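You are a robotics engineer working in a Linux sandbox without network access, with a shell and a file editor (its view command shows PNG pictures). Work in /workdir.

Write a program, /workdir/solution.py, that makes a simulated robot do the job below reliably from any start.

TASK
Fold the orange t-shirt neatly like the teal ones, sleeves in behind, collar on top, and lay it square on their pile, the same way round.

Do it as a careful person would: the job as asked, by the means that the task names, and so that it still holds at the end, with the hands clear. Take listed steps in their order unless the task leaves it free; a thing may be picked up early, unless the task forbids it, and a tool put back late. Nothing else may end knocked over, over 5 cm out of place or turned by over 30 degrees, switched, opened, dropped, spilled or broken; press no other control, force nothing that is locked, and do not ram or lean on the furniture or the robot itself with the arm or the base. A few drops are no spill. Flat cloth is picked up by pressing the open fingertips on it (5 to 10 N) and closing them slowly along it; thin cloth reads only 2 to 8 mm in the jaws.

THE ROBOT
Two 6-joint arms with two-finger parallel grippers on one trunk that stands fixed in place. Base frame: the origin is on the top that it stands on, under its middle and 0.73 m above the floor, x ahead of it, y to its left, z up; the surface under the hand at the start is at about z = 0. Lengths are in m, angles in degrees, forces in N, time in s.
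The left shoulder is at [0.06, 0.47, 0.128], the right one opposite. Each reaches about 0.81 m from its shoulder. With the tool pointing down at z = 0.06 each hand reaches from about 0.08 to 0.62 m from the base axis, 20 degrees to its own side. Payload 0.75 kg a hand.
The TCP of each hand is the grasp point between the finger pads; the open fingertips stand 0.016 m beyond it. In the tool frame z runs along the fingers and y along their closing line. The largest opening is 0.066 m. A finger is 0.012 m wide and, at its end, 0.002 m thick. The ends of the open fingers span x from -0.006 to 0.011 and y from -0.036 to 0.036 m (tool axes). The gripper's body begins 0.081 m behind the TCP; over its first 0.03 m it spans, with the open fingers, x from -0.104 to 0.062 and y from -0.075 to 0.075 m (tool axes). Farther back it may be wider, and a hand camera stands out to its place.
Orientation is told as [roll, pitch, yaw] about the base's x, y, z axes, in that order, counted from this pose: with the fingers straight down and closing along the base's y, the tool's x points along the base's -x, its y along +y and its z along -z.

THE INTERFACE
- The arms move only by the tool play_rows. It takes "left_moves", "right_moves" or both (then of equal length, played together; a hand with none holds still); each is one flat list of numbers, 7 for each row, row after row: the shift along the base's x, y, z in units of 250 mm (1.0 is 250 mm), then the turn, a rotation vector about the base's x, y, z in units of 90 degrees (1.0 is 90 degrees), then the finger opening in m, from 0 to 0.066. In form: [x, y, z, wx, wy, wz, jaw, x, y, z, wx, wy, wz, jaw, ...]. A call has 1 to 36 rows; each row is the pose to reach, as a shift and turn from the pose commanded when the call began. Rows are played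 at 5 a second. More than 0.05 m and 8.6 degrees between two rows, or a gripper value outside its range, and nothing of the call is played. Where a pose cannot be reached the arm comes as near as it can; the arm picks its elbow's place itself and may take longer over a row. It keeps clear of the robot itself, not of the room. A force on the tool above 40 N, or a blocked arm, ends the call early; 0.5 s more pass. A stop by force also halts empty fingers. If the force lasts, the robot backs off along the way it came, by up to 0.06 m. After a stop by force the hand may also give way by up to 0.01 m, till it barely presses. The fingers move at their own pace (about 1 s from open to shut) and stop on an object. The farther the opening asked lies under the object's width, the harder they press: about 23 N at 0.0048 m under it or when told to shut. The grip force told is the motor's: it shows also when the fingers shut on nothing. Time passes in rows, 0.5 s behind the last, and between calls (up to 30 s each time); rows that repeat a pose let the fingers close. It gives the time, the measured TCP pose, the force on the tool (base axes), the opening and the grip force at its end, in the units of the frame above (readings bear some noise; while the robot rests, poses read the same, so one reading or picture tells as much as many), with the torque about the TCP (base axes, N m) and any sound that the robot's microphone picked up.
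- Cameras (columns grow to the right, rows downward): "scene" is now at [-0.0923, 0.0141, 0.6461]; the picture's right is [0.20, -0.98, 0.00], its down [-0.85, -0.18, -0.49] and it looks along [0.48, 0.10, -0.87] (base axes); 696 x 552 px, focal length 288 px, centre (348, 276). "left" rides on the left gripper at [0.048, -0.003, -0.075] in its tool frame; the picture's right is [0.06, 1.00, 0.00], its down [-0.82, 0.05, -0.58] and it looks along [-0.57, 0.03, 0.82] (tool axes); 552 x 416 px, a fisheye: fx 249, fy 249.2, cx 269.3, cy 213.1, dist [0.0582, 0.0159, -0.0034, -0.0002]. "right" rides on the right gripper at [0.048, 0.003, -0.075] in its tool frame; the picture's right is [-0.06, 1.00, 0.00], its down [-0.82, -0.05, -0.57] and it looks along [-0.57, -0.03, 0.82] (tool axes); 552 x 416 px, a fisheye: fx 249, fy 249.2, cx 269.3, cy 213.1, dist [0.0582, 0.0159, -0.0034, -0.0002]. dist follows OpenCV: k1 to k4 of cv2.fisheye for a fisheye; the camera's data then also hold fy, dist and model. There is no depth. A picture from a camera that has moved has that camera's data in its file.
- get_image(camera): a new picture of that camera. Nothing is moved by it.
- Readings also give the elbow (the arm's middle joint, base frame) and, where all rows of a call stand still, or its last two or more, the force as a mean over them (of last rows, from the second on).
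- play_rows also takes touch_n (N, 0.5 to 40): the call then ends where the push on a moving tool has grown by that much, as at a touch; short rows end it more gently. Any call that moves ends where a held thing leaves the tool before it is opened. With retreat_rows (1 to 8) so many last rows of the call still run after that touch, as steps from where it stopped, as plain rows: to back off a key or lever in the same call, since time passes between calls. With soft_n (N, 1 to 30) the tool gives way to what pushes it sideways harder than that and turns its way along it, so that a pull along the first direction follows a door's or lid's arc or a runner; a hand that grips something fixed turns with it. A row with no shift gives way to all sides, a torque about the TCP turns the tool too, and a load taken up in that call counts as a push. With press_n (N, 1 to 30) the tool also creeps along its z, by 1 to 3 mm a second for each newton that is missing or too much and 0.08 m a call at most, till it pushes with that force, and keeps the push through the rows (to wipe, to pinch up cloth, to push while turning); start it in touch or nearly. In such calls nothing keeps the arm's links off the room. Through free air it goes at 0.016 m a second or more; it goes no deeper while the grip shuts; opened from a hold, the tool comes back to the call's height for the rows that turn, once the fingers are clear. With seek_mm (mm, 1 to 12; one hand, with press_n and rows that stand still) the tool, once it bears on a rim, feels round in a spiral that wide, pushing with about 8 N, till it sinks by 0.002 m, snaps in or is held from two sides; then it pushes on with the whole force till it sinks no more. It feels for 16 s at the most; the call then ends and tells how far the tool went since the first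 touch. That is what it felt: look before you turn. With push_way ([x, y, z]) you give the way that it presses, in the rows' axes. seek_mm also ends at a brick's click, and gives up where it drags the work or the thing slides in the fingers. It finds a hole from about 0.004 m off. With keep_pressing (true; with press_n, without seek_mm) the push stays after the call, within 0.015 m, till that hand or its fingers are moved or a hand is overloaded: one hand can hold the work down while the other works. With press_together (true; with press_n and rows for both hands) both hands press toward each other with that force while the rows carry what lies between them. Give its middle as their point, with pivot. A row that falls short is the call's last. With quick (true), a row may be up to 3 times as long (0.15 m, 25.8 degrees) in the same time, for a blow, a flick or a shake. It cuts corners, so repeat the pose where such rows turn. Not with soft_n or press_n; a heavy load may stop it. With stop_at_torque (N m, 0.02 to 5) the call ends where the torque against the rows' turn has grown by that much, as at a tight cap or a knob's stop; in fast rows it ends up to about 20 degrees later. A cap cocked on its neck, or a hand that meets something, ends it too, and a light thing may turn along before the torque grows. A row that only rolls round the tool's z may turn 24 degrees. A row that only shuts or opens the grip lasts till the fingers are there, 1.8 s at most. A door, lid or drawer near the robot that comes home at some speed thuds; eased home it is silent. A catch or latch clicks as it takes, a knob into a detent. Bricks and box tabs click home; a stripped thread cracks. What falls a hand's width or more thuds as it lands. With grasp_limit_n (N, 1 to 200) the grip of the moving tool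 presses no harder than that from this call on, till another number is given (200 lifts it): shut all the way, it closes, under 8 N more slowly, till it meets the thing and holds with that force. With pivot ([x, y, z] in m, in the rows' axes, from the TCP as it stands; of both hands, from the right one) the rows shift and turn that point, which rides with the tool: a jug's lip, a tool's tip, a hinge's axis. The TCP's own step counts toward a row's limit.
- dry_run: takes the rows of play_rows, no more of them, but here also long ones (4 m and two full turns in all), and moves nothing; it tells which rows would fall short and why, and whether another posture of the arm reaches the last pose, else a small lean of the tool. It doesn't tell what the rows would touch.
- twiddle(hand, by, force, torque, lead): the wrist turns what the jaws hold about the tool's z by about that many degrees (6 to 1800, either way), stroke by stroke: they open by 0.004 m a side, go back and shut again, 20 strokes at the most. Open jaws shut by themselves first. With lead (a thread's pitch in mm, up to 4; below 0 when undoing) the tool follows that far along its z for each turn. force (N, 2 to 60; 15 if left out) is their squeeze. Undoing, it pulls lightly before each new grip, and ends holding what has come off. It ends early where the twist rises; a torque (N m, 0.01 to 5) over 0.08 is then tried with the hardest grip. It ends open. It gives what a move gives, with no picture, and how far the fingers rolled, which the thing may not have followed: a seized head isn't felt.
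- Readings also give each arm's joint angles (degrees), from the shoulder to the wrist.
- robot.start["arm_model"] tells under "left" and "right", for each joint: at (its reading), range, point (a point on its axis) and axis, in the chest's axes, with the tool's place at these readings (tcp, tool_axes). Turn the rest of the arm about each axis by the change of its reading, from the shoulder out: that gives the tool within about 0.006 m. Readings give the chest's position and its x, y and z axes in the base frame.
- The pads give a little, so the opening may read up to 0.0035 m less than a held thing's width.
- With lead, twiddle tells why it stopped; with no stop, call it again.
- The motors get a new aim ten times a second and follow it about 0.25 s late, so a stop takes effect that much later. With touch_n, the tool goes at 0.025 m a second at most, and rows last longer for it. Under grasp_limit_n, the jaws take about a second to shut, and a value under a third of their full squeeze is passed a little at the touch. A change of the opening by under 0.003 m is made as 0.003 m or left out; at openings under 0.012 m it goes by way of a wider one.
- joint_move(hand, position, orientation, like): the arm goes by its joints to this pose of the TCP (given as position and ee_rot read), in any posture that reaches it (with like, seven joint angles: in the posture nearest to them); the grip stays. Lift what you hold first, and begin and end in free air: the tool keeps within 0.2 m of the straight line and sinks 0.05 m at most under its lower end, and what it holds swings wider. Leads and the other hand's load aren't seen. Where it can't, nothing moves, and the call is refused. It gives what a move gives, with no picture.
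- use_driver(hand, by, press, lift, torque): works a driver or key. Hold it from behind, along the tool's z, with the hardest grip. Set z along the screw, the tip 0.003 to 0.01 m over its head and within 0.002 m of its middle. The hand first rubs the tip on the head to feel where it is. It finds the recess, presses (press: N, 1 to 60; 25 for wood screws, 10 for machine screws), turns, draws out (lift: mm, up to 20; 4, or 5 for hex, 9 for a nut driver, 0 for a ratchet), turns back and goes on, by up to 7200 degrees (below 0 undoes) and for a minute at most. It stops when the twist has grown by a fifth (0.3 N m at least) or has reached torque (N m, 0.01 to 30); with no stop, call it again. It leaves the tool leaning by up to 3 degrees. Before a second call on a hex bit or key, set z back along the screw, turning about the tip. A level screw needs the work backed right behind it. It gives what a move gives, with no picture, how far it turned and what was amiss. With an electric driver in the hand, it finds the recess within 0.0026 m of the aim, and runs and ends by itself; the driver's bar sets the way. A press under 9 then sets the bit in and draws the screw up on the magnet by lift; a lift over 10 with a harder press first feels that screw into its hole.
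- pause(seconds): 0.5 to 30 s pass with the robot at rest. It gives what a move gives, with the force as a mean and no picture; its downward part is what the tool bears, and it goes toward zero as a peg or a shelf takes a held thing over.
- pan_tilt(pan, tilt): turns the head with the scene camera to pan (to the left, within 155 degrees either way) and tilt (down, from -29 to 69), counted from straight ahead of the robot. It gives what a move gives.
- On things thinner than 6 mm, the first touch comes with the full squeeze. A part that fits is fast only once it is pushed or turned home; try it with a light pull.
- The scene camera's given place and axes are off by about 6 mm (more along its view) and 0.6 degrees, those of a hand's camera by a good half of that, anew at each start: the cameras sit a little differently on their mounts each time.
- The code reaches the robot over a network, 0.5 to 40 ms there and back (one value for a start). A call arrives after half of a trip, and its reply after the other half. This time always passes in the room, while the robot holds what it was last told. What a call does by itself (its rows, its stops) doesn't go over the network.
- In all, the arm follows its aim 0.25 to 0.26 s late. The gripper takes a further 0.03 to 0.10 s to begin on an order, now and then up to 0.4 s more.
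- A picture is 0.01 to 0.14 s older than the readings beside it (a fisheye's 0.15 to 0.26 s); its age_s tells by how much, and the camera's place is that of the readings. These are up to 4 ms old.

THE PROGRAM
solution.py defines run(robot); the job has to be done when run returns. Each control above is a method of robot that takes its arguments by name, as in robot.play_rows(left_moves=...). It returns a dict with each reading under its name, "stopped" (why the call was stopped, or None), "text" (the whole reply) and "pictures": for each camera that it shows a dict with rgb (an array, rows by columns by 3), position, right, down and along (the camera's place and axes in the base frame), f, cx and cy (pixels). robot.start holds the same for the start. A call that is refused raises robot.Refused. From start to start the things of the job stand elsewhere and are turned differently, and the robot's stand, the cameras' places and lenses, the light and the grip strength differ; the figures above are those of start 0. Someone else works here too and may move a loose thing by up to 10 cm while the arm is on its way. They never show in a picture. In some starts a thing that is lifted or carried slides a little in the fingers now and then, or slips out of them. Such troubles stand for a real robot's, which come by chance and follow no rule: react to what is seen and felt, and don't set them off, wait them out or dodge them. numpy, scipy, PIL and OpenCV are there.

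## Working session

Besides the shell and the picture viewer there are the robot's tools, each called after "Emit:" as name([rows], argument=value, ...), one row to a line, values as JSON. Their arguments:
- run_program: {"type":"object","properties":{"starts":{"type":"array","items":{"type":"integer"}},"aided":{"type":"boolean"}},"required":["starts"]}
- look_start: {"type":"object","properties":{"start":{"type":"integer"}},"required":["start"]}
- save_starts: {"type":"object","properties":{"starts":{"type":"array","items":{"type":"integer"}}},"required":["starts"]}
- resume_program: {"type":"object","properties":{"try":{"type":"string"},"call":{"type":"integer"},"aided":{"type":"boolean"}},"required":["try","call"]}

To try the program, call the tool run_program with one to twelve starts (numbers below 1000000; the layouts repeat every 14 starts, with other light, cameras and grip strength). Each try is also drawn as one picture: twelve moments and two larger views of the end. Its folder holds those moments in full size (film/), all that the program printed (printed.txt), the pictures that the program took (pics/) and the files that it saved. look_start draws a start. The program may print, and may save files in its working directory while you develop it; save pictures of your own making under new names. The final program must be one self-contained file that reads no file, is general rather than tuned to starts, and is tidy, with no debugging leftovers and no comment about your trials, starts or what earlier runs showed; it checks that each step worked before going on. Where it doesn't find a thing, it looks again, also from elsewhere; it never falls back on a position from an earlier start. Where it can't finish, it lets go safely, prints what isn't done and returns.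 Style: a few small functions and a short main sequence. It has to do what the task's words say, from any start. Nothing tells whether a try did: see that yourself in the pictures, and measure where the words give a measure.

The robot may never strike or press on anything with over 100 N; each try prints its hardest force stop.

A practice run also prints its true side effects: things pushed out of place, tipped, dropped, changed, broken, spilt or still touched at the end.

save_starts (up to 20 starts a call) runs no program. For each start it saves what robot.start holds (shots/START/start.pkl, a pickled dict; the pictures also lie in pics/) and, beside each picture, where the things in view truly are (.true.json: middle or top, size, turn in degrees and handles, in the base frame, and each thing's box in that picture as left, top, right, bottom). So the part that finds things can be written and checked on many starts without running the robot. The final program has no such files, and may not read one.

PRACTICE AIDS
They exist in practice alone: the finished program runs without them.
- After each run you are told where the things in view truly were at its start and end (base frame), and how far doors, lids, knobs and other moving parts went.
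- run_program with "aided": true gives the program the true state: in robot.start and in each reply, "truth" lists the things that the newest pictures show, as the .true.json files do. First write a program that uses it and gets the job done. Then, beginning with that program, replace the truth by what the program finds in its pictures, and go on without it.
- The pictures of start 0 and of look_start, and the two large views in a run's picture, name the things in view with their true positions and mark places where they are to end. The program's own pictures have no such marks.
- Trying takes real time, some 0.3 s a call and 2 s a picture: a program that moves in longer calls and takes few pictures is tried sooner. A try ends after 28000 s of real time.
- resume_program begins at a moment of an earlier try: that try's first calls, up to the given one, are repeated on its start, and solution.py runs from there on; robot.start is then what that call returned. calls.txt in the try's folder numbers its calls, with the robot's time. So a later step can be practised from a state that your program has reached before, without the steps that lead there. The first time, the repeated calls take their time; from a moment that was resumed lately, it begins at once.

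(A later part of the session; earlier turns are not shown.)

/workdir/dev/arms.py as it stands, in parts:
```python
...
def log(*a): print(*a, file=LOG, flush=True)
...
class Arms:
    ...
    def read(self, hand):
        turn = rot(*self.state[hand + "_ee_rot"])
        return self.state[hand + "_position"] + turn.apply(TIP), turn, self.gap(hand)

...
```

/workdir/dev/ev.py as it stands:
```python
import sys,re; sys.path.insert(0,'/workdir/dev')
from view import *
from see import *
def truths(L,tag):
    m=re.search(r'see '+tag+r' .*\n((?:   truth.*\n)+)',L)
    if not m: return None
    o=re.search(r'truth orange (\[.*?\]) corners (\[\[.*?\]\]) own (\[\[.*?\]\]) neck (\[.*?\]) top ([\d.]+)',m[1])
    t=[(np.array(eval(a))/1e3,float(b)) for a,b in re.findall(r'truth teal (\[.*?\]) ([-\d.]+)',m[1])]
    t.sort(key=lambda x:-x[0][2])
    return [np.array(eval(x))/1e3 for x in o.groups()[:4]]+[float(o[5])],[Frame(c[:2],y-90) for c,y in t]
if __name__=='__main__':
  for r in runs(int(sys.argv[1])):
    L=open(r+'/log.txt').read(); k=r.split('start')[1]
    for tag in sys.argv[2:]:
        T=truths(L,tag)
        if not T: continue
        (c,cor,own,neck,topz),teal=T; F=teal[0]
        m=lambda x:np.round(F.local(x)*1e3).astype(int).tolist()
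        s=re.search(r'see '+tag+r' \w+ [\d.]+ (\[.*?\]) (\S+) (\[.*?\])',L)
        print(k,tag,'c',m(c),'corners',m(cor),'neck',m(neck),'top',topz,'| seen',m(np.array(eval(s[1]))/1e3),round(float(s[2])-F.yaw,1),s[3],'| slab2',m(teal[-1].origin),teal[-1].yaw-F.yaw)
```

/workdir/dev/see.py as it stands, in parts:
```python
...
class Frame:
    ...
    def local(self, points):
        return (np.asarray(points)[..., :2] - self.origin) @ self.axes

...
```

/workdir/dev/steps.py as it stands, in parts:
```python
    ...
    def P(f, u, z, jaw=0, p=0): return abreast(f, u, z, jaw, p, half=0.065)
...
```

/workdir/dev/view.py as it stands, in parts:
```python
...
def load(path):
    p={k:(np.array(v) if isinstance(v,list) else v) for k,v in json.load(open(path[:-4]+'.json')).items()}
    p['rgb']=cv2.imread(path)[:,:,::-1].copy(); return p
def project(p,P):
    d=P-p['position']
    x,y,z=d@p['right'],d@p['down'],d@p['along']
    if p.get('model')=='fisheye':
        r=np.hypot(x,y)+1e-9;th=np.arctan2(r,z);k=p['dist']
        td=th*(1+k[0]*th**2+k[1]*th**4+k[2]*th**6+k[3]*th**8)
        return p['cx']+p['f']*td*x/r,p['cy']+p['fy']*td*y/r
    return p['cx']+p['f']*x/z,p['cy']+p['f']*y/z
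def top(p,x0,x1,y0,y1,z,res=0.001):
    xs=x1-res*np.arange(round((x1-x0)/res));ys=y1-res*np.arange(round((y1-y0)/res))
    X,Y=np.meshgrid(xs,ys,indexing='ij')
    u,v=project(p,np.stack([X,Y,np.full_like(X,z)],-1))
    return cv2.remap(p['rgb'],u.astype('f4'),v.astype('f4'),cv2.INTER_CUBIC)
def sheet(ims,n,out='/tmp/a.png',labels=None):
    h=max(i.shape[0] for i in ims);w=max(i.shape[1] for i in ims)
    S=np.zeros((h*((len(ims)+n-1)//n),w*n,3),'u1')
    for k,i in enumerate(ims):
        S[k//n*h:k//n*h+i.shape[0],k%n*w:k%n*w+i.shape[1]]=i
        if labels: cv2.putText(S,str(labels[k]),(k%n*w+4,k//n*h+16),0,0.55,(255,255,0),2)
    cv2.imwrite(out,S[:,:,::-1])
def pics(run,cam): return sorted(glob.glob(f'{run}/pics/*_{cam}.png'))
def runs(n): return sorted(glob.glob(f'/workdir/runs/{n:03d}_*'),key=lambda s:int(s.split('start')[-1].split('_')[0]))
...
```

Emit:
run_program(starts=[64,65,66,67,68,69,70,71,72,73,74,75], aided=true)

```text
start 64: the program ran to its end; ended at 141 s after 78 calls; force stops 0; side effects: none; picture: runs/016_start64/film.png
truly, at the start (base frame, m): orange t-shirt middle [0.291, 0.0, 0.002], its own corners (two of the hem, then the upper outer ends) [[0.054, 0.159, 0.002], [0.065, -0.174, 0.002], [0.415, -0.248, 0.003], [0.397, 0.256, 0.003]], the middle of its top edge [0.494, 0.007, 0.002], 100% lying open; folded teal t-shirt middle [0.354, 0.435, 0.031], turned 86.0 degrees; folded teal t-shirt middle [0.355, 0.435, 0.01], turned 84.0 degrees
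truly, at the end (base frame, m): orange t-shirt middle [0.374, 0.432, 0.052], its own corners (two of the hem, then the upper outer ends) [[0.287, 0.391, 0.051], [0.288, 0.459, 0.052], [0.328, 0.405, 0.053], [0.332, 0.483, 0.051]], the middle of its top edge [0.257, 0.44, 0.043], 29% lying open; folded teal t-shirt middle [0.361, 0.426, 0.031], turned 82.0 degrees; folded teal t-shirt middle [0.361, 0.433, 0.01], turned 83.0 degrees

start 65: the program ran to its end; ended at 158 s after 92 calls; force stops 0; side effects: none; picture: runs/016_start65/film.png
truly, at the start (base frame, m): orange t-shirt middle [0.291, 0.0, 0.002], its own corners (two of the hem, then the upper outer ends) [[0.054, 0.159, 0.002], [0.065, -0.174, 0.002], [0.415, -0.248, 0.003], [0.397, 0.256, 0.003]], the middle of its top edge [0.494, 0.007, 0.002], 100% lying open; folded teal t-shirt middle [0.312, 0.388, 0.031], turned 84.0 degrees; folded teal t-shirt middle [0.314, 0.391, 0.01], turned 81.0 degrees
truly, at the end (base frame, m): orange t-shirt middle [0.332, 0.384, 0.053], its own corners (two of the hem, then the upper outer ends) [[0.249, 0.368, 0.048], [0.251, 0.412, 0.051], [0.279, 0.362, 0.053], [0.3, 0.408, 0.056]], the middle of its top edge [0.216, 0.386, 0.043], 30% lying open; folded teal t-shirt middle [0.319, 0.382, 0.031], turned 79.0 degrees; folded teal t-shirt middle [0.319, 0.389, 0.01], turned 80.0 degrees

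start 66: the program ran to its end; ended at 154 s after 88 calls; force stops 0; side effects: none; picture: runs/016_start66/film.png
truly, at the start (base frame, m): orange t-shirt middle [0.291, 0.0, 0.002], its own corners (two of the hem, then the upper outer ends) [[0.054, 0.159, 0.002], [0.065, -0.174, 0.002], [0.415, -0.248, 0.003], [0.397, 0.256, 0.003]], the middle of its top edge [0.494, 0.007, 0.002], 100% lying open; folded teal t-shirt middle [0.342, 0.417, 0.031], turned 98.0 degrees; folded teal t-shirt middle [0.342, 0.409, 0.01], turned 95.0 degrees
truly, at the end (base frame, m): orange t-shirt middle [0.367, 0.411, 0.053], its own corners (two of the hem, then the upper outer ends) [[0.3, 0.349, 0.05], [0.276, 0.389, 0.05], [0.332, 0.375, 0.051], [0.322, 0.45, 0.05]], the middle of its top edge [0.248, 0.417, 0.043], 29% lying open; folded teal t-shirt middle [0.352, 0.41, 0.031], turned 96.0 degrees; folded teal t-shirt middle [0.35, 0.399, 0.01], turned 97.0 degrees

start 67: the program ran to its end; ended at 117 s after 69 calls; force stops 1, the hardest at 51 N; side effects: crew pile was pushed out of place; crew shirt is still touched; picture: runs/016_start67/film.png
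truly, at the start (base frame, m): orange t-shirt middle [0.291, 0.0, 0.002], its own corners (two of the hem, then the upper outer ends) [[0.054, 0.159, 0.002], [0.065, -0.174, 0.002], [0.415, -0.248, 0.003], [0.397, 0.256, 0.003]], the middle of its top edge [0.494, 0.007, 0.002], 100% lying open; folded teal t-shirt middle [0.365, 0.432, 0.031], turned 73.0 degrees; folded teal t-shirt middle [0.366, 0.427, 0.01], turned 70.0 degrees
truly, at the end (base frame, m): orange t-shirt middle [0.142, -0.135, 0.013], its own corners (two of the hem, then the upper outer ends) [[0.228, -0.152, 0.002], [0.182, -0.09, 0.001], [0.11, -0.194, 0.005], [0.108, -0.139, 0.014]], the middle of its top edge [0.021, -0.203, 0.002], 28% lying open; folded teal t-shirt middle [0.366, -0.025, 0.031], turned 116.0 degrees; folded teal t-shirt middle [0.366, -0.013, 0.01], turned 116.0 degrees
TROUBLE stopped in row 3 (right hand): the force on the tool passed its limit at 51 N (the readings are from after the stop); the commanded pose is now the measured one

start 68: the program ran to its end; ended at 138 s after 79 calls; force stops 0; side effects: none; picture: runs/016_start68/film.png
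truly, at the start (base frame, m): orange t-shirt middle [0.291, 0.0, 0.002], its own corners (two of the hem, then the upper outer ends) [[0.054, 0.159, 0.002], [0.065, -0.174, 0.002], [0.415, -0.248, 0.003], [0.397, 0.256, 0.003]], the middle of its top edge [0.494, 0.007, 0.002], 100% lying open; folded teal t-shirt middle [0.311, 0.4, 0.031], turned 72.0 degrees; folded teal t-shirt middle [0.313, 0.395, 0.01], turned 70.0 degrees
truly, at the end (base frame, m): orange t-shirt middle [0.338, 0.4, 0.052], its own corners (two of the hem, then the upper outer ends) [[0.227, 0.401, 0.053], [0.251, 0.448, 0.052], [0.303, 0.383, 0.051], [0.334, 0.471, 0.051]], the middle of its top edge [0.245, 0.464, 0.051], 28% lying open; folded teal t-shirt middle [0.317, 0.394, 0.031], turned 68.0 degrees; folded teal t-shirt middle [0.319, 0.393, 0.01], turned 68.0 degrees

start 69: the program ran to its end; ended at 147 s after 83 calls; force stops 0; side effects: none; picture: runs/016_start69/film.png
truly, at the start (base frame, m): orange t-shirt middle [0.291, 0.0, 0.002], its own corners (two of the hem, then the upper outer ends) [[0.054, 0.159, 0.002], [0.065, -0.174, 0.002], [0.415, -0.248, 0.003], [0.397, 0.256, 0.003]], the middle of its top edge [0.494, 0.007, 0.002], 100% lying open; folded teal t-shirt middle [0.356, 0.444, 0.031], turned 73.0 degrees; folded teal t-shirt middle [0.358, 0.44, 0.01], turned 70.0 degrees
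truly, at the end (base frame, m): orange t-shirt middle [0.396, 0.437, 0.052], its own corners (two of the hem, then the upper outer ends) [[0.302, 0.441, 0.049], [0.339, 0.509, 0.051], [0.336, 0.423, 0.054], [0.394, 0.512, 0.051]], the middle of its top edge [0.289, 0.477, 0.029], 29% lying open; folded teal t-shirt middle [0.397, 0.421, 0.031], turned 66.0 degrees; folded teal t-shirt middle [0.391, 0.422, 0.01], turned 65.0 degrees

start 70: the program ran to its end; ended at 138 s after 79 calls; force stops 0; side effects: none; picture: runs/016_start70/film.png
truly, at the start (base frame, m): orange t-shirt middle [0.291, 0.0, 0.002], its own corners (two of the hem, then the upper outer ends) [[0.054, 0.159, 0.002], [0.065, -0.174, 0.002], [0.415, -0.248, 0.003], [0.397, 0.256, 0.003]], the middle of its top edge [0.494, 0.007, 0.002], 100% lying open; folded teal t-shirt middle [0.311, 0.426, 0.031], turned 71.0 degrees; folded teal t-shirt middle [0.313, 0.42, 0.01], turned 69.0 degrees
truly, at the end (base frame, m): orange t-shirt middle [0.317, 0.431, 0.054], its own corners (two of the hem, then the upper outer ends) [[0.223, 0.454, 0.051], [0.229, 0.491, 0.053], [0.306, 0.437, 0.053], [0.291, 0.503, 0.051]], the middle of its top edge [0.212, 0.471, 0.049], 25% lying open; folded teal t-shirt middle [0.309, 0.432, 0.031], turned 69.0 degrees; folded teal t-shirt middle [0.31, 0.432, 0.01], turned 69.0 degrees

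start 71: the program ran to its end; ended at 163 s after 91 calls; force stops 0; side effects: crew pile was pushed out of place; picture: runs/016_start71/film.png
truly, at the start (base frame, m): orange t-shirt middle [0.291, 0.0, 0.002], its own corners (two of the hem, then the upper outer ends) [[0.054, 0.159, 0.002], [0.065, -0.174, 0.002], [0.415, -0.248, 0.003], [0.397, 0.256, 0.003]], the middle of its top edge [0.494, 0.007, 0.002], 100% lying open; folded teal t-shirt middle [0.305, 0.4, 0.031], turned 111.0 degrees; folded teal t-shirt middle [0.307, 0.396, 0.01], turned 108.0 degrees
truly, at the end (base frame, m): orange t-shirt middle [0.346, 0.441, 0.051], its own corners (two of the hem, then the upper outer ends) [[0.277, 0.386, 0.047], [0.278, 0.478, 0.05], [0.298, 0.403, 0.053], [0.308, 0.491, 0.051]], the middle of its top edge [0.246, 0.418, 0.009], 27% lying open; folded teal t-shirt middle [0.375, 0.418, 0.031], turned 93.0 degrees; folded teal t-shirt middle [0.358, 0.41, 0.01], turned 95.0 degrees

start 72: the program ran to its end; ended at 153 s after 87 calls; force stops 0; side effects: crew shirt is still touched; picture: runs/016_start72/film.png
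truly, at the start (base frame, m): orange t-shirt middle [0.291, 0.0, 0.002], its own corners (two of the hem, then the upper outer ends) [[0.054, 0.159, 0.002], [0.065, -0.174, 0.002], [0.415, -0.248, 0.003], [0.397, 0.256, 0.003]], the middle of its top edge [0.494, 0.007, 0.002], 100% lying open; folded teal t-shirt middle [0.283, 0.381, 0.031], turned 84.0 degrees; folded teal t-shirt middle [0.285, 0.383, 0.01], turned 81.0 degrees
truly, at the end (base frame, m): orange t-shirt middle [0.289, 0.394, 0.052], its own corners (two of the hem, then the upper outer ends) [[0.212, 0.376, 0.051], [0.225, 0.435, 0.051], [0.224, 0.383, 0.055], [0.238, 0.438, 0.051]], the middle of its top edge [0.169, 0.384, 0.043], 31% lying open; folded teal t-shirt middle [0.278, 0.39, 0.031], turned 82.0 degrees; folded teal t-shirt middle [0.273, 0.398, 0.01], turned 83.0 degrees

start 73: the program ran to its end; ended at 180 s after 102 calls; force stops 0; side effects: none; picture: runs/016_start73/film.png
truly, at the start (base frame, m): orange t-shirt middle [0.291, 0.0, 0.002], its own corners (two of the hem, then the upper outer ends) [[0.054, 0.159, 0.002], [0.065, -0.174, 0.002], [0.415, -0.248, 0.003], [0.397, 0.256, 0.003]], the middle of its top edge [0.494, 0.007, 0.002], 100% lying open; folded teal t-shirt middle [0.388, 0.432, 0.031], turned 97.0 degrees; folded teal t-shirt middle [0.388, 0.424, 0.01], turned 94.0 degrees
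truly, at the end (base frame, m): orange t-shirt middle [0.417, 0.423, 0.054], its own corners (two of the hem, then the upper outer ends) [[0.362, 0.41, 0.046], [0.437, 0.517, 0.046], [0.373, 0.362, 0.052], [0.335, 0.439, 0.043]], the middle of its top edge [0.31, 0.387, 0.009], 27% lying open; folded teal t-shirt middle [0.428, 0.439, 0.031], turned 91.0 degrees; folded teal t-shirt middle [0.417, 0.43, 0.01], turned 94.0 degrees

start 74: the program ran to its end; ended at 144 s after 81 calls; force stops 0; side effects: none; picture: runs/016_start74/film.png
truly, at the start (base frame, m): orange t-shirt middle [0.291, -0.1, 0.002], its own corners (two of the hem, then the upper outer ends) [[0.054, 0.059, 0.002], [0.065, -0.274, 0.002], [0.415, -0.348, 0.003], [0.397, 0.156, 0.003]], the middle of its top edge [0.494, -0.093, 0.002], 100% lying open; folded teal t-shirt middle [0.268, 0.3, 0.031], turned 113.0 degrees; folded teal t-shirt middle [0.271, 0.298, 0.01], turned 110.0 degrees
truly, at the end (base frame, m): orange t-shirt middle [0.269, 0.311, 0.052], its own corners (two of the hem, then the upper outer ends) [[0.19, 0.248, 0.048], [0.163, 0.288, 0.053], [0.247, 0.271, 0.054], [0.212, 0.343, 0.052]], the middle of its top edge [0.166, 0.289, 0.055], 29% lying open; folded teal t-shirt middle [0.257, 0.308, 0.031], turned 109.0 degrees; folded teal t-shirt middle [0.257, 0.306, 0.01], turned 110.0 degrees; clothes peg middle [0.39, 0.56, 0.005], turned 110.0 degrees; clothes peg middle [0.31, 0.58, 0.005], turned 55.0 degrees; clothes peg middle [0.22, 0.56, 0.005], turned 165.0 degrees

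start 75: the program ran to its end; ended at 110 s after 65 calls; force stops 1, the hardest at 44 N; side effects: crew pile was pushed out of place; crew shirt is still touched; picture: runs/016_start75/film.png
truly, at the start (base frame, m): orange t-shirt middle [0.291, 0.0, 0.002], its own corners (two of the hem, then the upper outer ends) [[0.054, 0.159, 0.002], [0.065, -0.174, 0.002], [0.415, -0.248, 0.003], [0.397, 0.256, 0.003]], the middle of its top edge [0.494, 0.007, 0.002], 100% lying open; folded teal t-shirt middle [0.33, 0.392, 0.031], turned 101.0 degrees; folded teal t-shirt middle [0.331, 0.382, 0.01], turned 99.0 degrees
truly, at the end (base frame, m): orange t-shirt middle [0.121, -0.17, 0.013], its own corners (two of the hem, then the upper outer ends) [[0.166, -0.194, 0.001], [0.128, -0.136, 0.001], [0.122, -0.245, 0.018], [0.054, -0.137, 0.011]], the middle of its top edge [0.02, -0.238, 0.002], 26% lying open; folded teal t-shirt middle [0.351, -0.026, 0.031], turned 121.0 degrees; folded teal t-shirt middle [0.351, -0.015, 0.01], turned 121.0 degrees
TROUBLE stopped in row 6 (right hand): the force on the tool passed its limit at 44 N (the readings are from after the stop); the commanded pose is now the measured one
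```

```bash
cd /workdir; cat > dev/stages.py <<'E'
import sys; sys.path.insert(0,'/workdir/dev')
from view import *
import re
def crop(path,c,z,half=0.17,res=0.0015): return top(load(path),c[0]-half,c[0]+half,c[1]-half,c[1]+half,z,res)
def pic_of(r,L,tag,i=0):
    m=re.findall(r'   pic '+tag+r' (\d+)',L); P=pics(r,'scene')
    return P[int(m[i])] if m else None
if __name__=='__main__':
    n=int(sys.argv[1]); a,b=int(sys.argv[2]),int(sys.argv[3]); ims=[];lab=[]
    for r in runs(n)[a:b]:
        k=r.split('start')[1]; L=open(r+'/log.txt').read()
        def c(tag,i=0):
            m=re.findall(r'see '+tag+r' \w+ [\d.]+ \[(-?\d+), (-?\d+)\]',L); return np.array(m[i],float)/1e3 if m else np.array([0.3,0.1])
        for tag,cc,z,h,res in (('strip',c('strip'),0.008,0.25,0.0022),('packet',c('packet'),0.015,0.17,0.0015),('staged',c('staged'),0.015,0.17,0.0015),('drag',c('work')-[0.07,0.04],0.05,0.25,0.0022),('laid',c('work'),0.055,0.17,0.0015),('end',c('end'),0.055,0.17,0.0015)):
            p=pic_of(r,L,tag)
            ims.append(crop(p,cc,z,h,res) if p else np.zeros((9,9,3),'u1')); lab.append(k+':'+tag)
    sheet(ims,6,labels=lab,out=sys.argv[4] if len(sys.argv)>4 else '/tmp/a.png')
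E
python3 dev/stages.py 16 0 6; python3 dev/stages.py 16 6 12 /tmp/b.png; for r in runs/016*; do echo $(echo $r | cut -c15-) $(head -1 $r/log.txt) '|' $(grep -E "twist" $r/log.txt| sed 's/twist//') $(grep -c FAILED $r/log.txt); done
```

```text
64 8 0.214 0.13 0.2 0.11 0.172 0.008 1 | -153.4 [-166, -97] 3.5 [-4, 6] 6.0 [-14, -11] 0
65 9 0.214 0.13 0.2 0.085 0.172 0.008 -1 | -156.5 [-173, -91] -5.8 [-17, 1] -4.1 [-2, 0] -1.1 [5, -31] -2.4 [1, -1] 0
66 10 0.214 0.11 0.2 0.11 0.172 0.008 1 | -151.9 [-167, -106] -4.2 [-7, 7] -0.7 [-9, 5] 0
67 11 0.214 0.11 0.2 0.085 0.172 0.008 1 | -154.2 [-173, -105] 0.0 [9, -4] -4.2 [-20, 15] -0.9 [-5, 6] 0
68 12 0.214 0.13 0.2 0.11 0.172 0.008 -1 | -158.7 [-163, -103] -4.5 [-14, -1] -3.4 [-10, -18] 0
69 13 0.214 0.13 0.2 0.085 0.172 0.008 1 | -154.0 [-157, -98] -5.7 [-2, 10] -6.7 [-9, -2] 0
70 0 0.214 0.13 0.2 0.11 0.172 0.008 -1 | -158.7 [-171, -105] -8.5 [-13, 19] -7.0 [-7, 16] 0
71 1 0.214 0.13 0.2 0.085 0.172 0.008 1 | -153.9 [-175, -107] 0.3 [0, 2] -3.0 [-33, -3] -3.6 [-7, 0] 0
72 2 0.214 0.11 0.2 0.11 0.172 0.008 1 | -155.4 [-161, -93] 11.9 [-2, -17] 1.8 [2, -4] 5.0 [14, -20] 0
73 3 0.214 0.11 0.2 0.085 0.172 0.008 -1 | -155.0 [-179, -98] -17.2 [-30, -9] -10.3 [-9, -3] -8.2 [-4, -3] -7.0 [-33, 0] -4.7 [-11, -2] 0
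74 4 0.214 0.13 0.2 0.11 0.172 0.008 1 | -160.3 [-166, -100] -3.3 [-3, 0] -1.7 [-15, -14] 0
75 5 0.214 0.13 0.2 0.085 0.172 0.008 1 | -151.1 [-169, -100] -6.3 [6, -3] -3.8 [-17, -22] -1.6 [3, 1] 0
```

View /tmp/a.png

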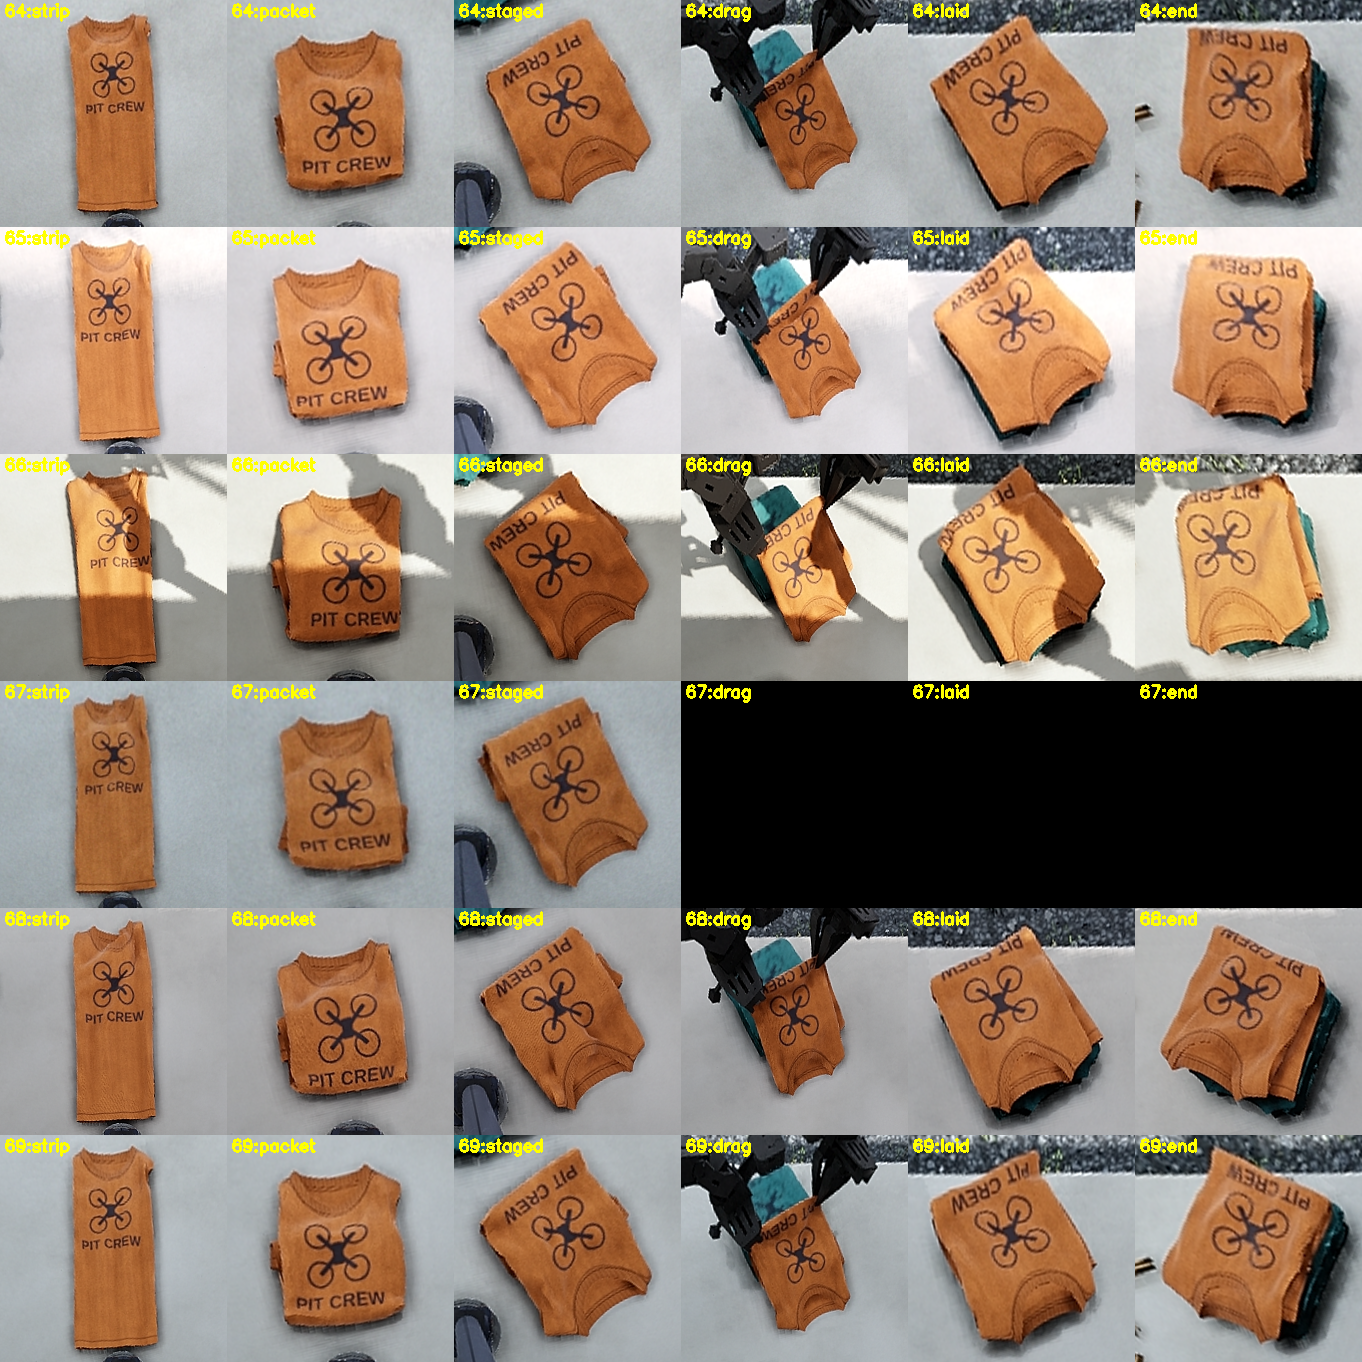

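View /tmp/b.png

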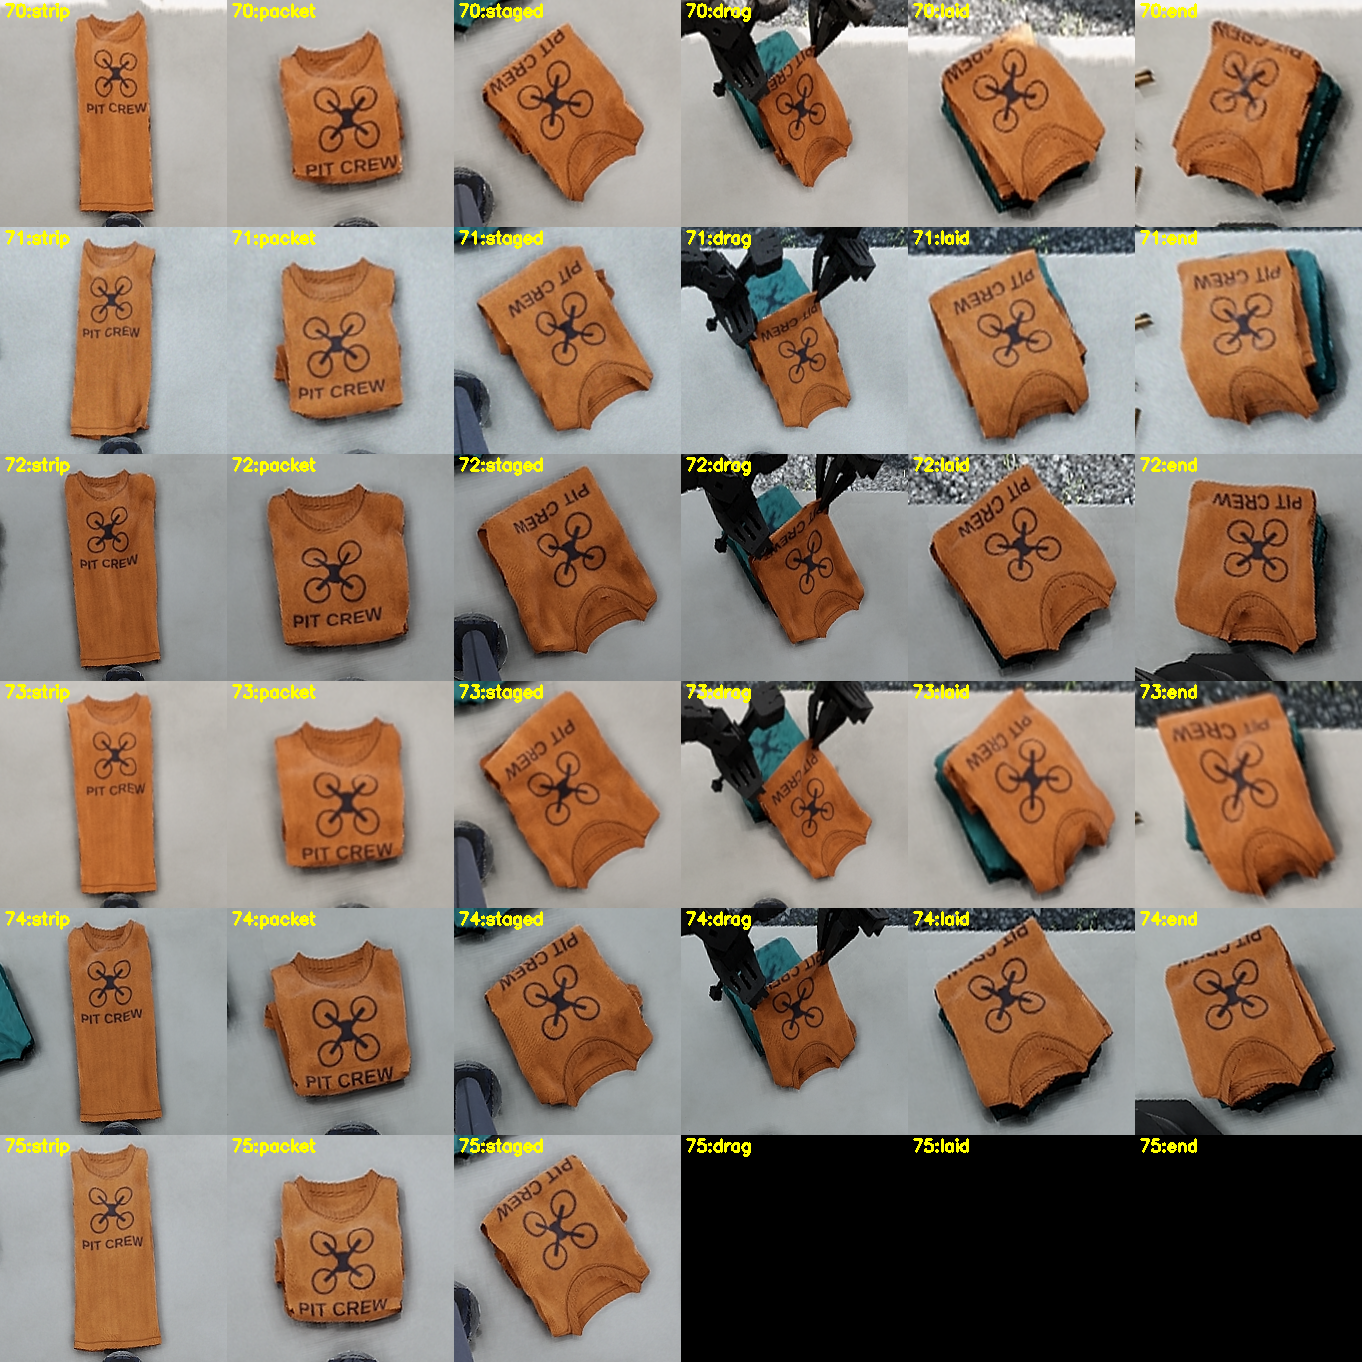

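```bash
cd /workdir && for k in 67 75; do grep -vE "truth|pic " runs/016_start$k/log.txt | tail -9 | cut -c1-150; done; python3 - <<'E'
import sys,re; sys.path.insert(0,'dev')
from view import *
for n in (6,7,8,10,12,14,16):
  for r in runs(n):
    try: L=open(r+'/log.txt').read()
    except: continue
    T=re.findall(r'truth orange (\[.*?\]) corners (\[\[.*?\]\]) own (\[\[.*?\]\]) neck (\[.*?\]) top ([\d.]+)',L)
    for t in T:
        c,cor,own,neck=[np.array(eval(x)) for x in t[:4]]
        if np.ptp(cor[:,0])<290 and neck[0]>c[0]+60:
            print(r[14:],L.split('\n')[0][:60],'| hem from fold',(own[:2,0]-np.sort(cor[:,0])[:2].mean()).round().tolist(),'sep',own[0,1]-own[1,1],'dv',round(own[:2,1].mean()-neck[1]),'top',t[4]); break
E
```

```text
  align right [-12.1  20.9  -8.6] [-11.1  -0.6   2.6] [1.4 2.4] 149
press t=111.7 l tip=[176, -52, 15] aim=[174, -48, -7] rot=[-1.6, -29.2, -62.5] F=[1.2, 0.4, 14.6] gap=0.0658 gf=0.0
press t=111.7 r tip=[240, -173, 11] aim=[241, -173, -7] rot=[0.5, -28.4, 116.8] F=[-3.4, -11.2, 30.6] gap=0.0646 gf=0.2
press t=112.4 l tip=[175, -52, 15] aim=[174, -48, -4] rot=[-1.7, -29.3, -62.5] F=[0.5, 0.7, 12.5] gap=0.0658 gf=0.1
press t=112.4 r tip=[240, -173, 11] aim=[241, -173, -2] rot=[0.6, -28.4, 116.7] F=[-1.4, -5.7, 18.3] gap=0.065 gf=0.1
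shut t=115.3 l tip=[172, -50, 13] aim=[174, -48, 3] rot=[-1.1, -28.3, -63.4] F=[-1.1, -0.3, 6.2] gap=0.0056 gf=32.5
shut t=115.3 r tip=[238, -174, 11] aim=[241, -173, 6] rot=[1.7, -27.8, 116.3] F=[-1.4, 1.1, 3.7] gap=0.0024 gf=32.7
   !! 116.7 stopped in row 3 (right hand): the force on the tool passed its limit at 51 N (the readings are from after the stop); the commanded pose i
TROUBLE stopped in row 3 (right hand): the force on the tool passed its limit at 51 N (the readings are from after the stop); the commanded pose is no
see packet orange 103.3 [109, -181] -146.1 [227, 181] fill 0.923 notch 11 -1
  twist -1.6 [3, 1]
see work teal 103.3 [365, -18] 32.1 [219, 190] fill 0.932 notch -1 7
see staged orange 103.3 [109, -181] 33.9 [227, 181] fill 0.923 notch -1 11
  edges [111, 113] packet in pile frame [-303, -2] 1.8
  align left [14.9  9.9  1.7] [ 0.8  5.6 -0.1] [1.5 2.4] 122
  align right [ 4.2 18.  -5.4] [-7.4 -1.4  1.9] [1.7 3.1] 162
   !! 110.0 stopped in row 6 (right hand): the force on the tool passed its limit at 44 N (the readings are from after the stop); the commanded pose i
TROUBLE stopped in row 6 (right hand): the force on the tool passed its limit at 44 N (the readings are from after the stop); the commanded pose is no
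012_start0 0 B 0.11 0.15 0.19 | hem from fold [74.0, 70.0] sep 105 dv -8 top 0.04
012_start1 1 A 0.12 0.165 0.19 | hem from fold [148.0, 134.0] sep 143 dv -30 top 0.044
012_start2 2 B 0.14 0.18 0.19 | hem from fold [116.0, 113.0] sep 144 dv 0 top 0.054
012_start3 3 A 0.15 0.15 0.22 | hem from fold [94.0, 90.0] sep 120 dv 12 top 0.041
012_start4 4 D 0.26 0.165 0.19 | hem from fold [156.0, 128.0] sep 93 dv 18 top 0.035
012_start5 5 A2 0.15 0.165 0.22 | hem from fold [107.0, 107.0] sep 100 dv -15 top 0.04
012_start6 6 C 0.245 0.14 0.19 | hem from fold [104.0, 112.0] sep 91 dv -4 top 0.037
012_start7 7 B 0.09 0.165 0.19 | hem from fold [160.0, 157.0] sep 136 dv -21 top 0.04
012_start8 8 A2 0.17 0.18 0.22 | hem from fold [156.0, 144.0] sep 184 dv 27 top 0.046
012_start9 9 C 0.235 0.15 0.19 | hem from fold [154.0, 152.0] sep 91 dv -28 top 0.036
012_start10 10 A 0.09 0.14 0.22 | hem from fold [88.0, 76.0] sep 74 dv -31 top 0.043
012_start11 11 D 0.275 0.15 0.19 | hem from fold [109.0, 93.0] sep 69 dv -2 top 0.039
014_start42 0 0.212 0.135 0.2 0.12 0.17 0.009 | hem from fold [76.0, 58.0] sep 43 dv 8 top 0.044
014_start43 1 0.212 0.12 0.2 0.15 0.17 0.009 | hem from fold [11.0, 12.0] sep 41 dv 18 top 0.046
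014_start44 2 0.22 0.145 0.21 0.12 0.165 0.006 | hem from fold [106.0, 108.0] sep 50 dv -29 top 0.036
014_start45 3 0.212 0.135 0.2 0.15 0.165 0.006 | hem from fold [56.0, 64.0] sep 43 dv 34 top 0.042
014_start46 4 0.212 0.12 0.2 0.12 0.17 0.009 | hem from fold [59.0, 43.0] sep 19 dv 10 top 0.042
014_start47 5 0.22 0.145 0.21 0.15 0.17 0.009 | hem from fold [74.0, 74.0] sep 33 dv -2 top 0.039
014_start48 6 0.212 0.135 0.2 0.12 0.165 0.006 | hem from fold [84.0, 70.0] sep 42 dv 4 top 0.041
014_start49 7 0.212 0.12 0.2 0.15 0.165 0.006 | hem from fold [42.0, 44.0] sep 34 dv -1 top 0.039
014_start50 8 0.22 0.145 0.21 0.12 0.17 0.009 | hem from fold [84.0, 83.0] sep 38 dv -21 top 0.039
014_start53 11 0.22 0.145 0.21 0.15 0.165 0.006 | hem from fold [82.0, 78.0] sep 45 dv -6 top 0.039
014_start54 12 0.212 0.135 0.2 0.12 0.17 0.009 | hem from fold [74.0, 62.0] sep 51 dv 10 top 0.038
014_start55 13 0.212 0.12 0.2 0.15 0.17 0.009 | hem from fold [46.0, 52.0] sep 15 dv 12 top 0.042
016_start64 8 0.214 0.13 0.2 0.11 0.172 0.008 1 | hem from fold [61.0, 78.0] sep 51 dv 2 top 0.039
016_start65 9 0.214 0.13 0.2 0.085 0.172 0.008 -1 | hem from fold [55.0, 49.0] sep 39 dv -20 top 0.037
016_start66 10 0.214 0.11 0.2 0.11 0.172 0.008 1 | hem from fold [82.0, 68.0] sep 36 dv 37 top 0.041
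016_start67 11 0.214 0.11 0.2 0.085 0.172 0.008 1 | hem from fold [16.0, 36.0] sep 75 dv -6 top 0.039
016_start68 12 0.214 0.13 0.2 0.11 0.172 0.008 -1 | hem from fold [54.0, 66.0] sep 27 dv 4 top 0.044
016_start69 13 0.214 0.13 0.2 0.085 0.172 0.008 1 | hem from fold [78.0, 78.0] sep 61 dv -8 top 0.041
016_start70 0 0.214 0.13 0.2 0.11 0.172 0.008 -1 | hem from fold [60.0, 55.0] sep 20 dv -24 top 0.048
016_start71 1 0.214 0.13 0.2 0.085 0.172 0.008 1 | hem from fold [43.0, 52.0] sep 78 dv -11 top 0.038
016_start72 2 0.214 0.11 0.2 0.11 0.172 0.008 1 | hem from fold [58.0, 70.0] sep 42 dv -31 top 0.038
016_start73 3 0.214 0.11 0.2 0.085 0.172 0.008 -1 | hem from fold [50.0, 36.0] sep 19 dv 4 top 0.042
016_start74 4 0.214 0.13 0.2 0.11 0.172 0.008 1 | hem from fold [87.0, 62.0] sep 35 dv 12 top 0.038
016_start75 5 0.214 0.13 0.2 0.085 0.172 0.008 1 | hem from fold [51.0, 52.0] sep 70 dv 2 top 0.039
```

```bash
cd /workdir && cat > dev/close.py <<'E'
import sys,re; sys.path.insert(0,'/workdir/dev')
from view import *
from see import Frame
from ev import truths
def rect(p,F,z,half=0.16,res=0.001):
    g=np.arange(half,-half,-res); U,V=np.meshgrid(g,g,indexing='ij')
    P=np.stack([U,V],-1)@F.axes.T+F.origin
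    u,v=project(p,np.dstack([P,np.full_like(U,z)]))
    return cv2.remap(p['rgb'],u.astype('f4'),v.astype('f4'),cv2.INTER_CUBIC)
if __name__=='__main__':
  ims=[];lab=[]
  for r in runs(int(sys.argv[1])):
    L=open(r+'/log.txt').read(); T=truths(L,'laid')
    if not T: continue
    (c,cor,own,neck,topz),teal=T; F=teal[0]
    n=int(re.search(r'pic laid (\d+)',L)[1]); s=pics(r,'scene')[n]
    h=[p for p in pics(r,'left') if p>s][0]
    im=rect(load(h),F,0.057); ims.append(im); lab.append(r.split('start')[1])
    m=lambda x:np.round(F.local(x)*1e3).astype(int).tolist()
    print(lab[-1],'c',m(c),'corners',m(cor),'hem',m(own[:2]),'neck',m(neck),round(neck[2]*1e3),'top',topz,'slab2',m(teal[-1].origin))
  sheet(ims,4,labels=lab)
E
python3 dev/close.py 16; grep -E "^shut" runs/016*/log.txt | awk '{print $1,$3,$(NF-1)}' | sed 's/runs.016_start//;s/.log.txt:shut//;s/gap=0.00//' | awk '{a[$1]=a[$1]" "$2$3} END{for(k in a)print k,a[k]}' | sort
```

```text
64 c [11, 6] corners [[108, 97], [-106, 90], [-84, -98], [117, -73]] hem [[-69, -45], [-77, 22]] neck [-105, 0] 43 top 0.07 slab2 [6, 9]
65 c [12, 3] corners [[103, 96], [-94, 97], [-80, -104], [118, -72]] hem [[-66, -30], [-72, 15]] neck [-101, -18] 43 top 0.072 slab2 [4, 9]
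66 c [14, -3] corners [[108, 87], [-101, 96], [-85, -92], [120, -76]] hem [[-59, -58], [-79, -15]] neck [-103, 16] 43 top 0.072 slab2 [5, 8]
68 c [16, 11] corners [[119, 89], [-83, 112], [-80, -95], [96, -82]] hem [[-87, -30], [-82, 23]] neck [-93, 36] 52 top 0.07 slab2 [4, 9]
69 c [-7, 12] corners [[91, 95], [-110, 112], [-120, -76], [92, -77]] hem [[-94, -24], [-90, 54]] neck [-121, 3] 30 top 0.072 slab2 [-6, 8]
70 c [8, 0] corners [[95, 84], [-111, 68], [-88, -90], [106, -70]] hem [[-88, -14], [-96, 23]] neck [-104, -2] 50 top 0.076 slab2 [3, 10]
71 c [-25, 18] corners [[74, 110], [-139, 96], [-134, -80], [83, -61]] hem [[-97, -35], [-92, 57]] neck [-127, -1] 12 top 0.073 slab2 [-13, 7]
72 c [12, 0] corners [[99, 104], [-100, 91], [-84, -117], [124, -83]] hem [[-62, -30], [-58, 30]] neck [-106, -33] 43 top 0.07 slab2 [2, 9]
73 c [-10, -16] corners [[68, 82], [-152, 35], [-95, -137], [106, -73]] hem [[-66, -29], [13, 76]] neck [-120, -53] 11 top 0.091 slab2 [-5, 8]
74 c [13, -2] corners [[106, 89], [-80, 100], [-76, -114], [112, -83]] hem [[-84, -36], [-95, 11]] neck [-92, 10] 54 top 0.073 slab2 [6, 8]
64  l38 r34 r42 l3 l65 r68 l65 r68
65  l36 r33 r75 l33 l78 r69 l66 r72
66  l4 r21 r32 r55 l48 l38 r73 l44 l4 l61 r8
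67  l3 r3 r37 l35 l45 r67 l45 l62 l56 r24
68  l35 r61 r35 l35 l7 r7 l67 r8
69  l41 r41 r42 l37 l76 r47 r47 r6 l64 r81
70  l43 r43 r29 l6 l43 r67 l5 l67 r53
71  l31 r35 r39 l35 l39 r7 l66 l74 r74
72  l37 r37 r3 l37 l65 r5 l8 r73
73  l36 r32 r35 l32 l64 r75 l16 r68 l16 l17
74  l43 r5 r34 l36 l7 r64 l81 r67
75  l41 r37 r41 l32 l61 r49 r49 r49
```

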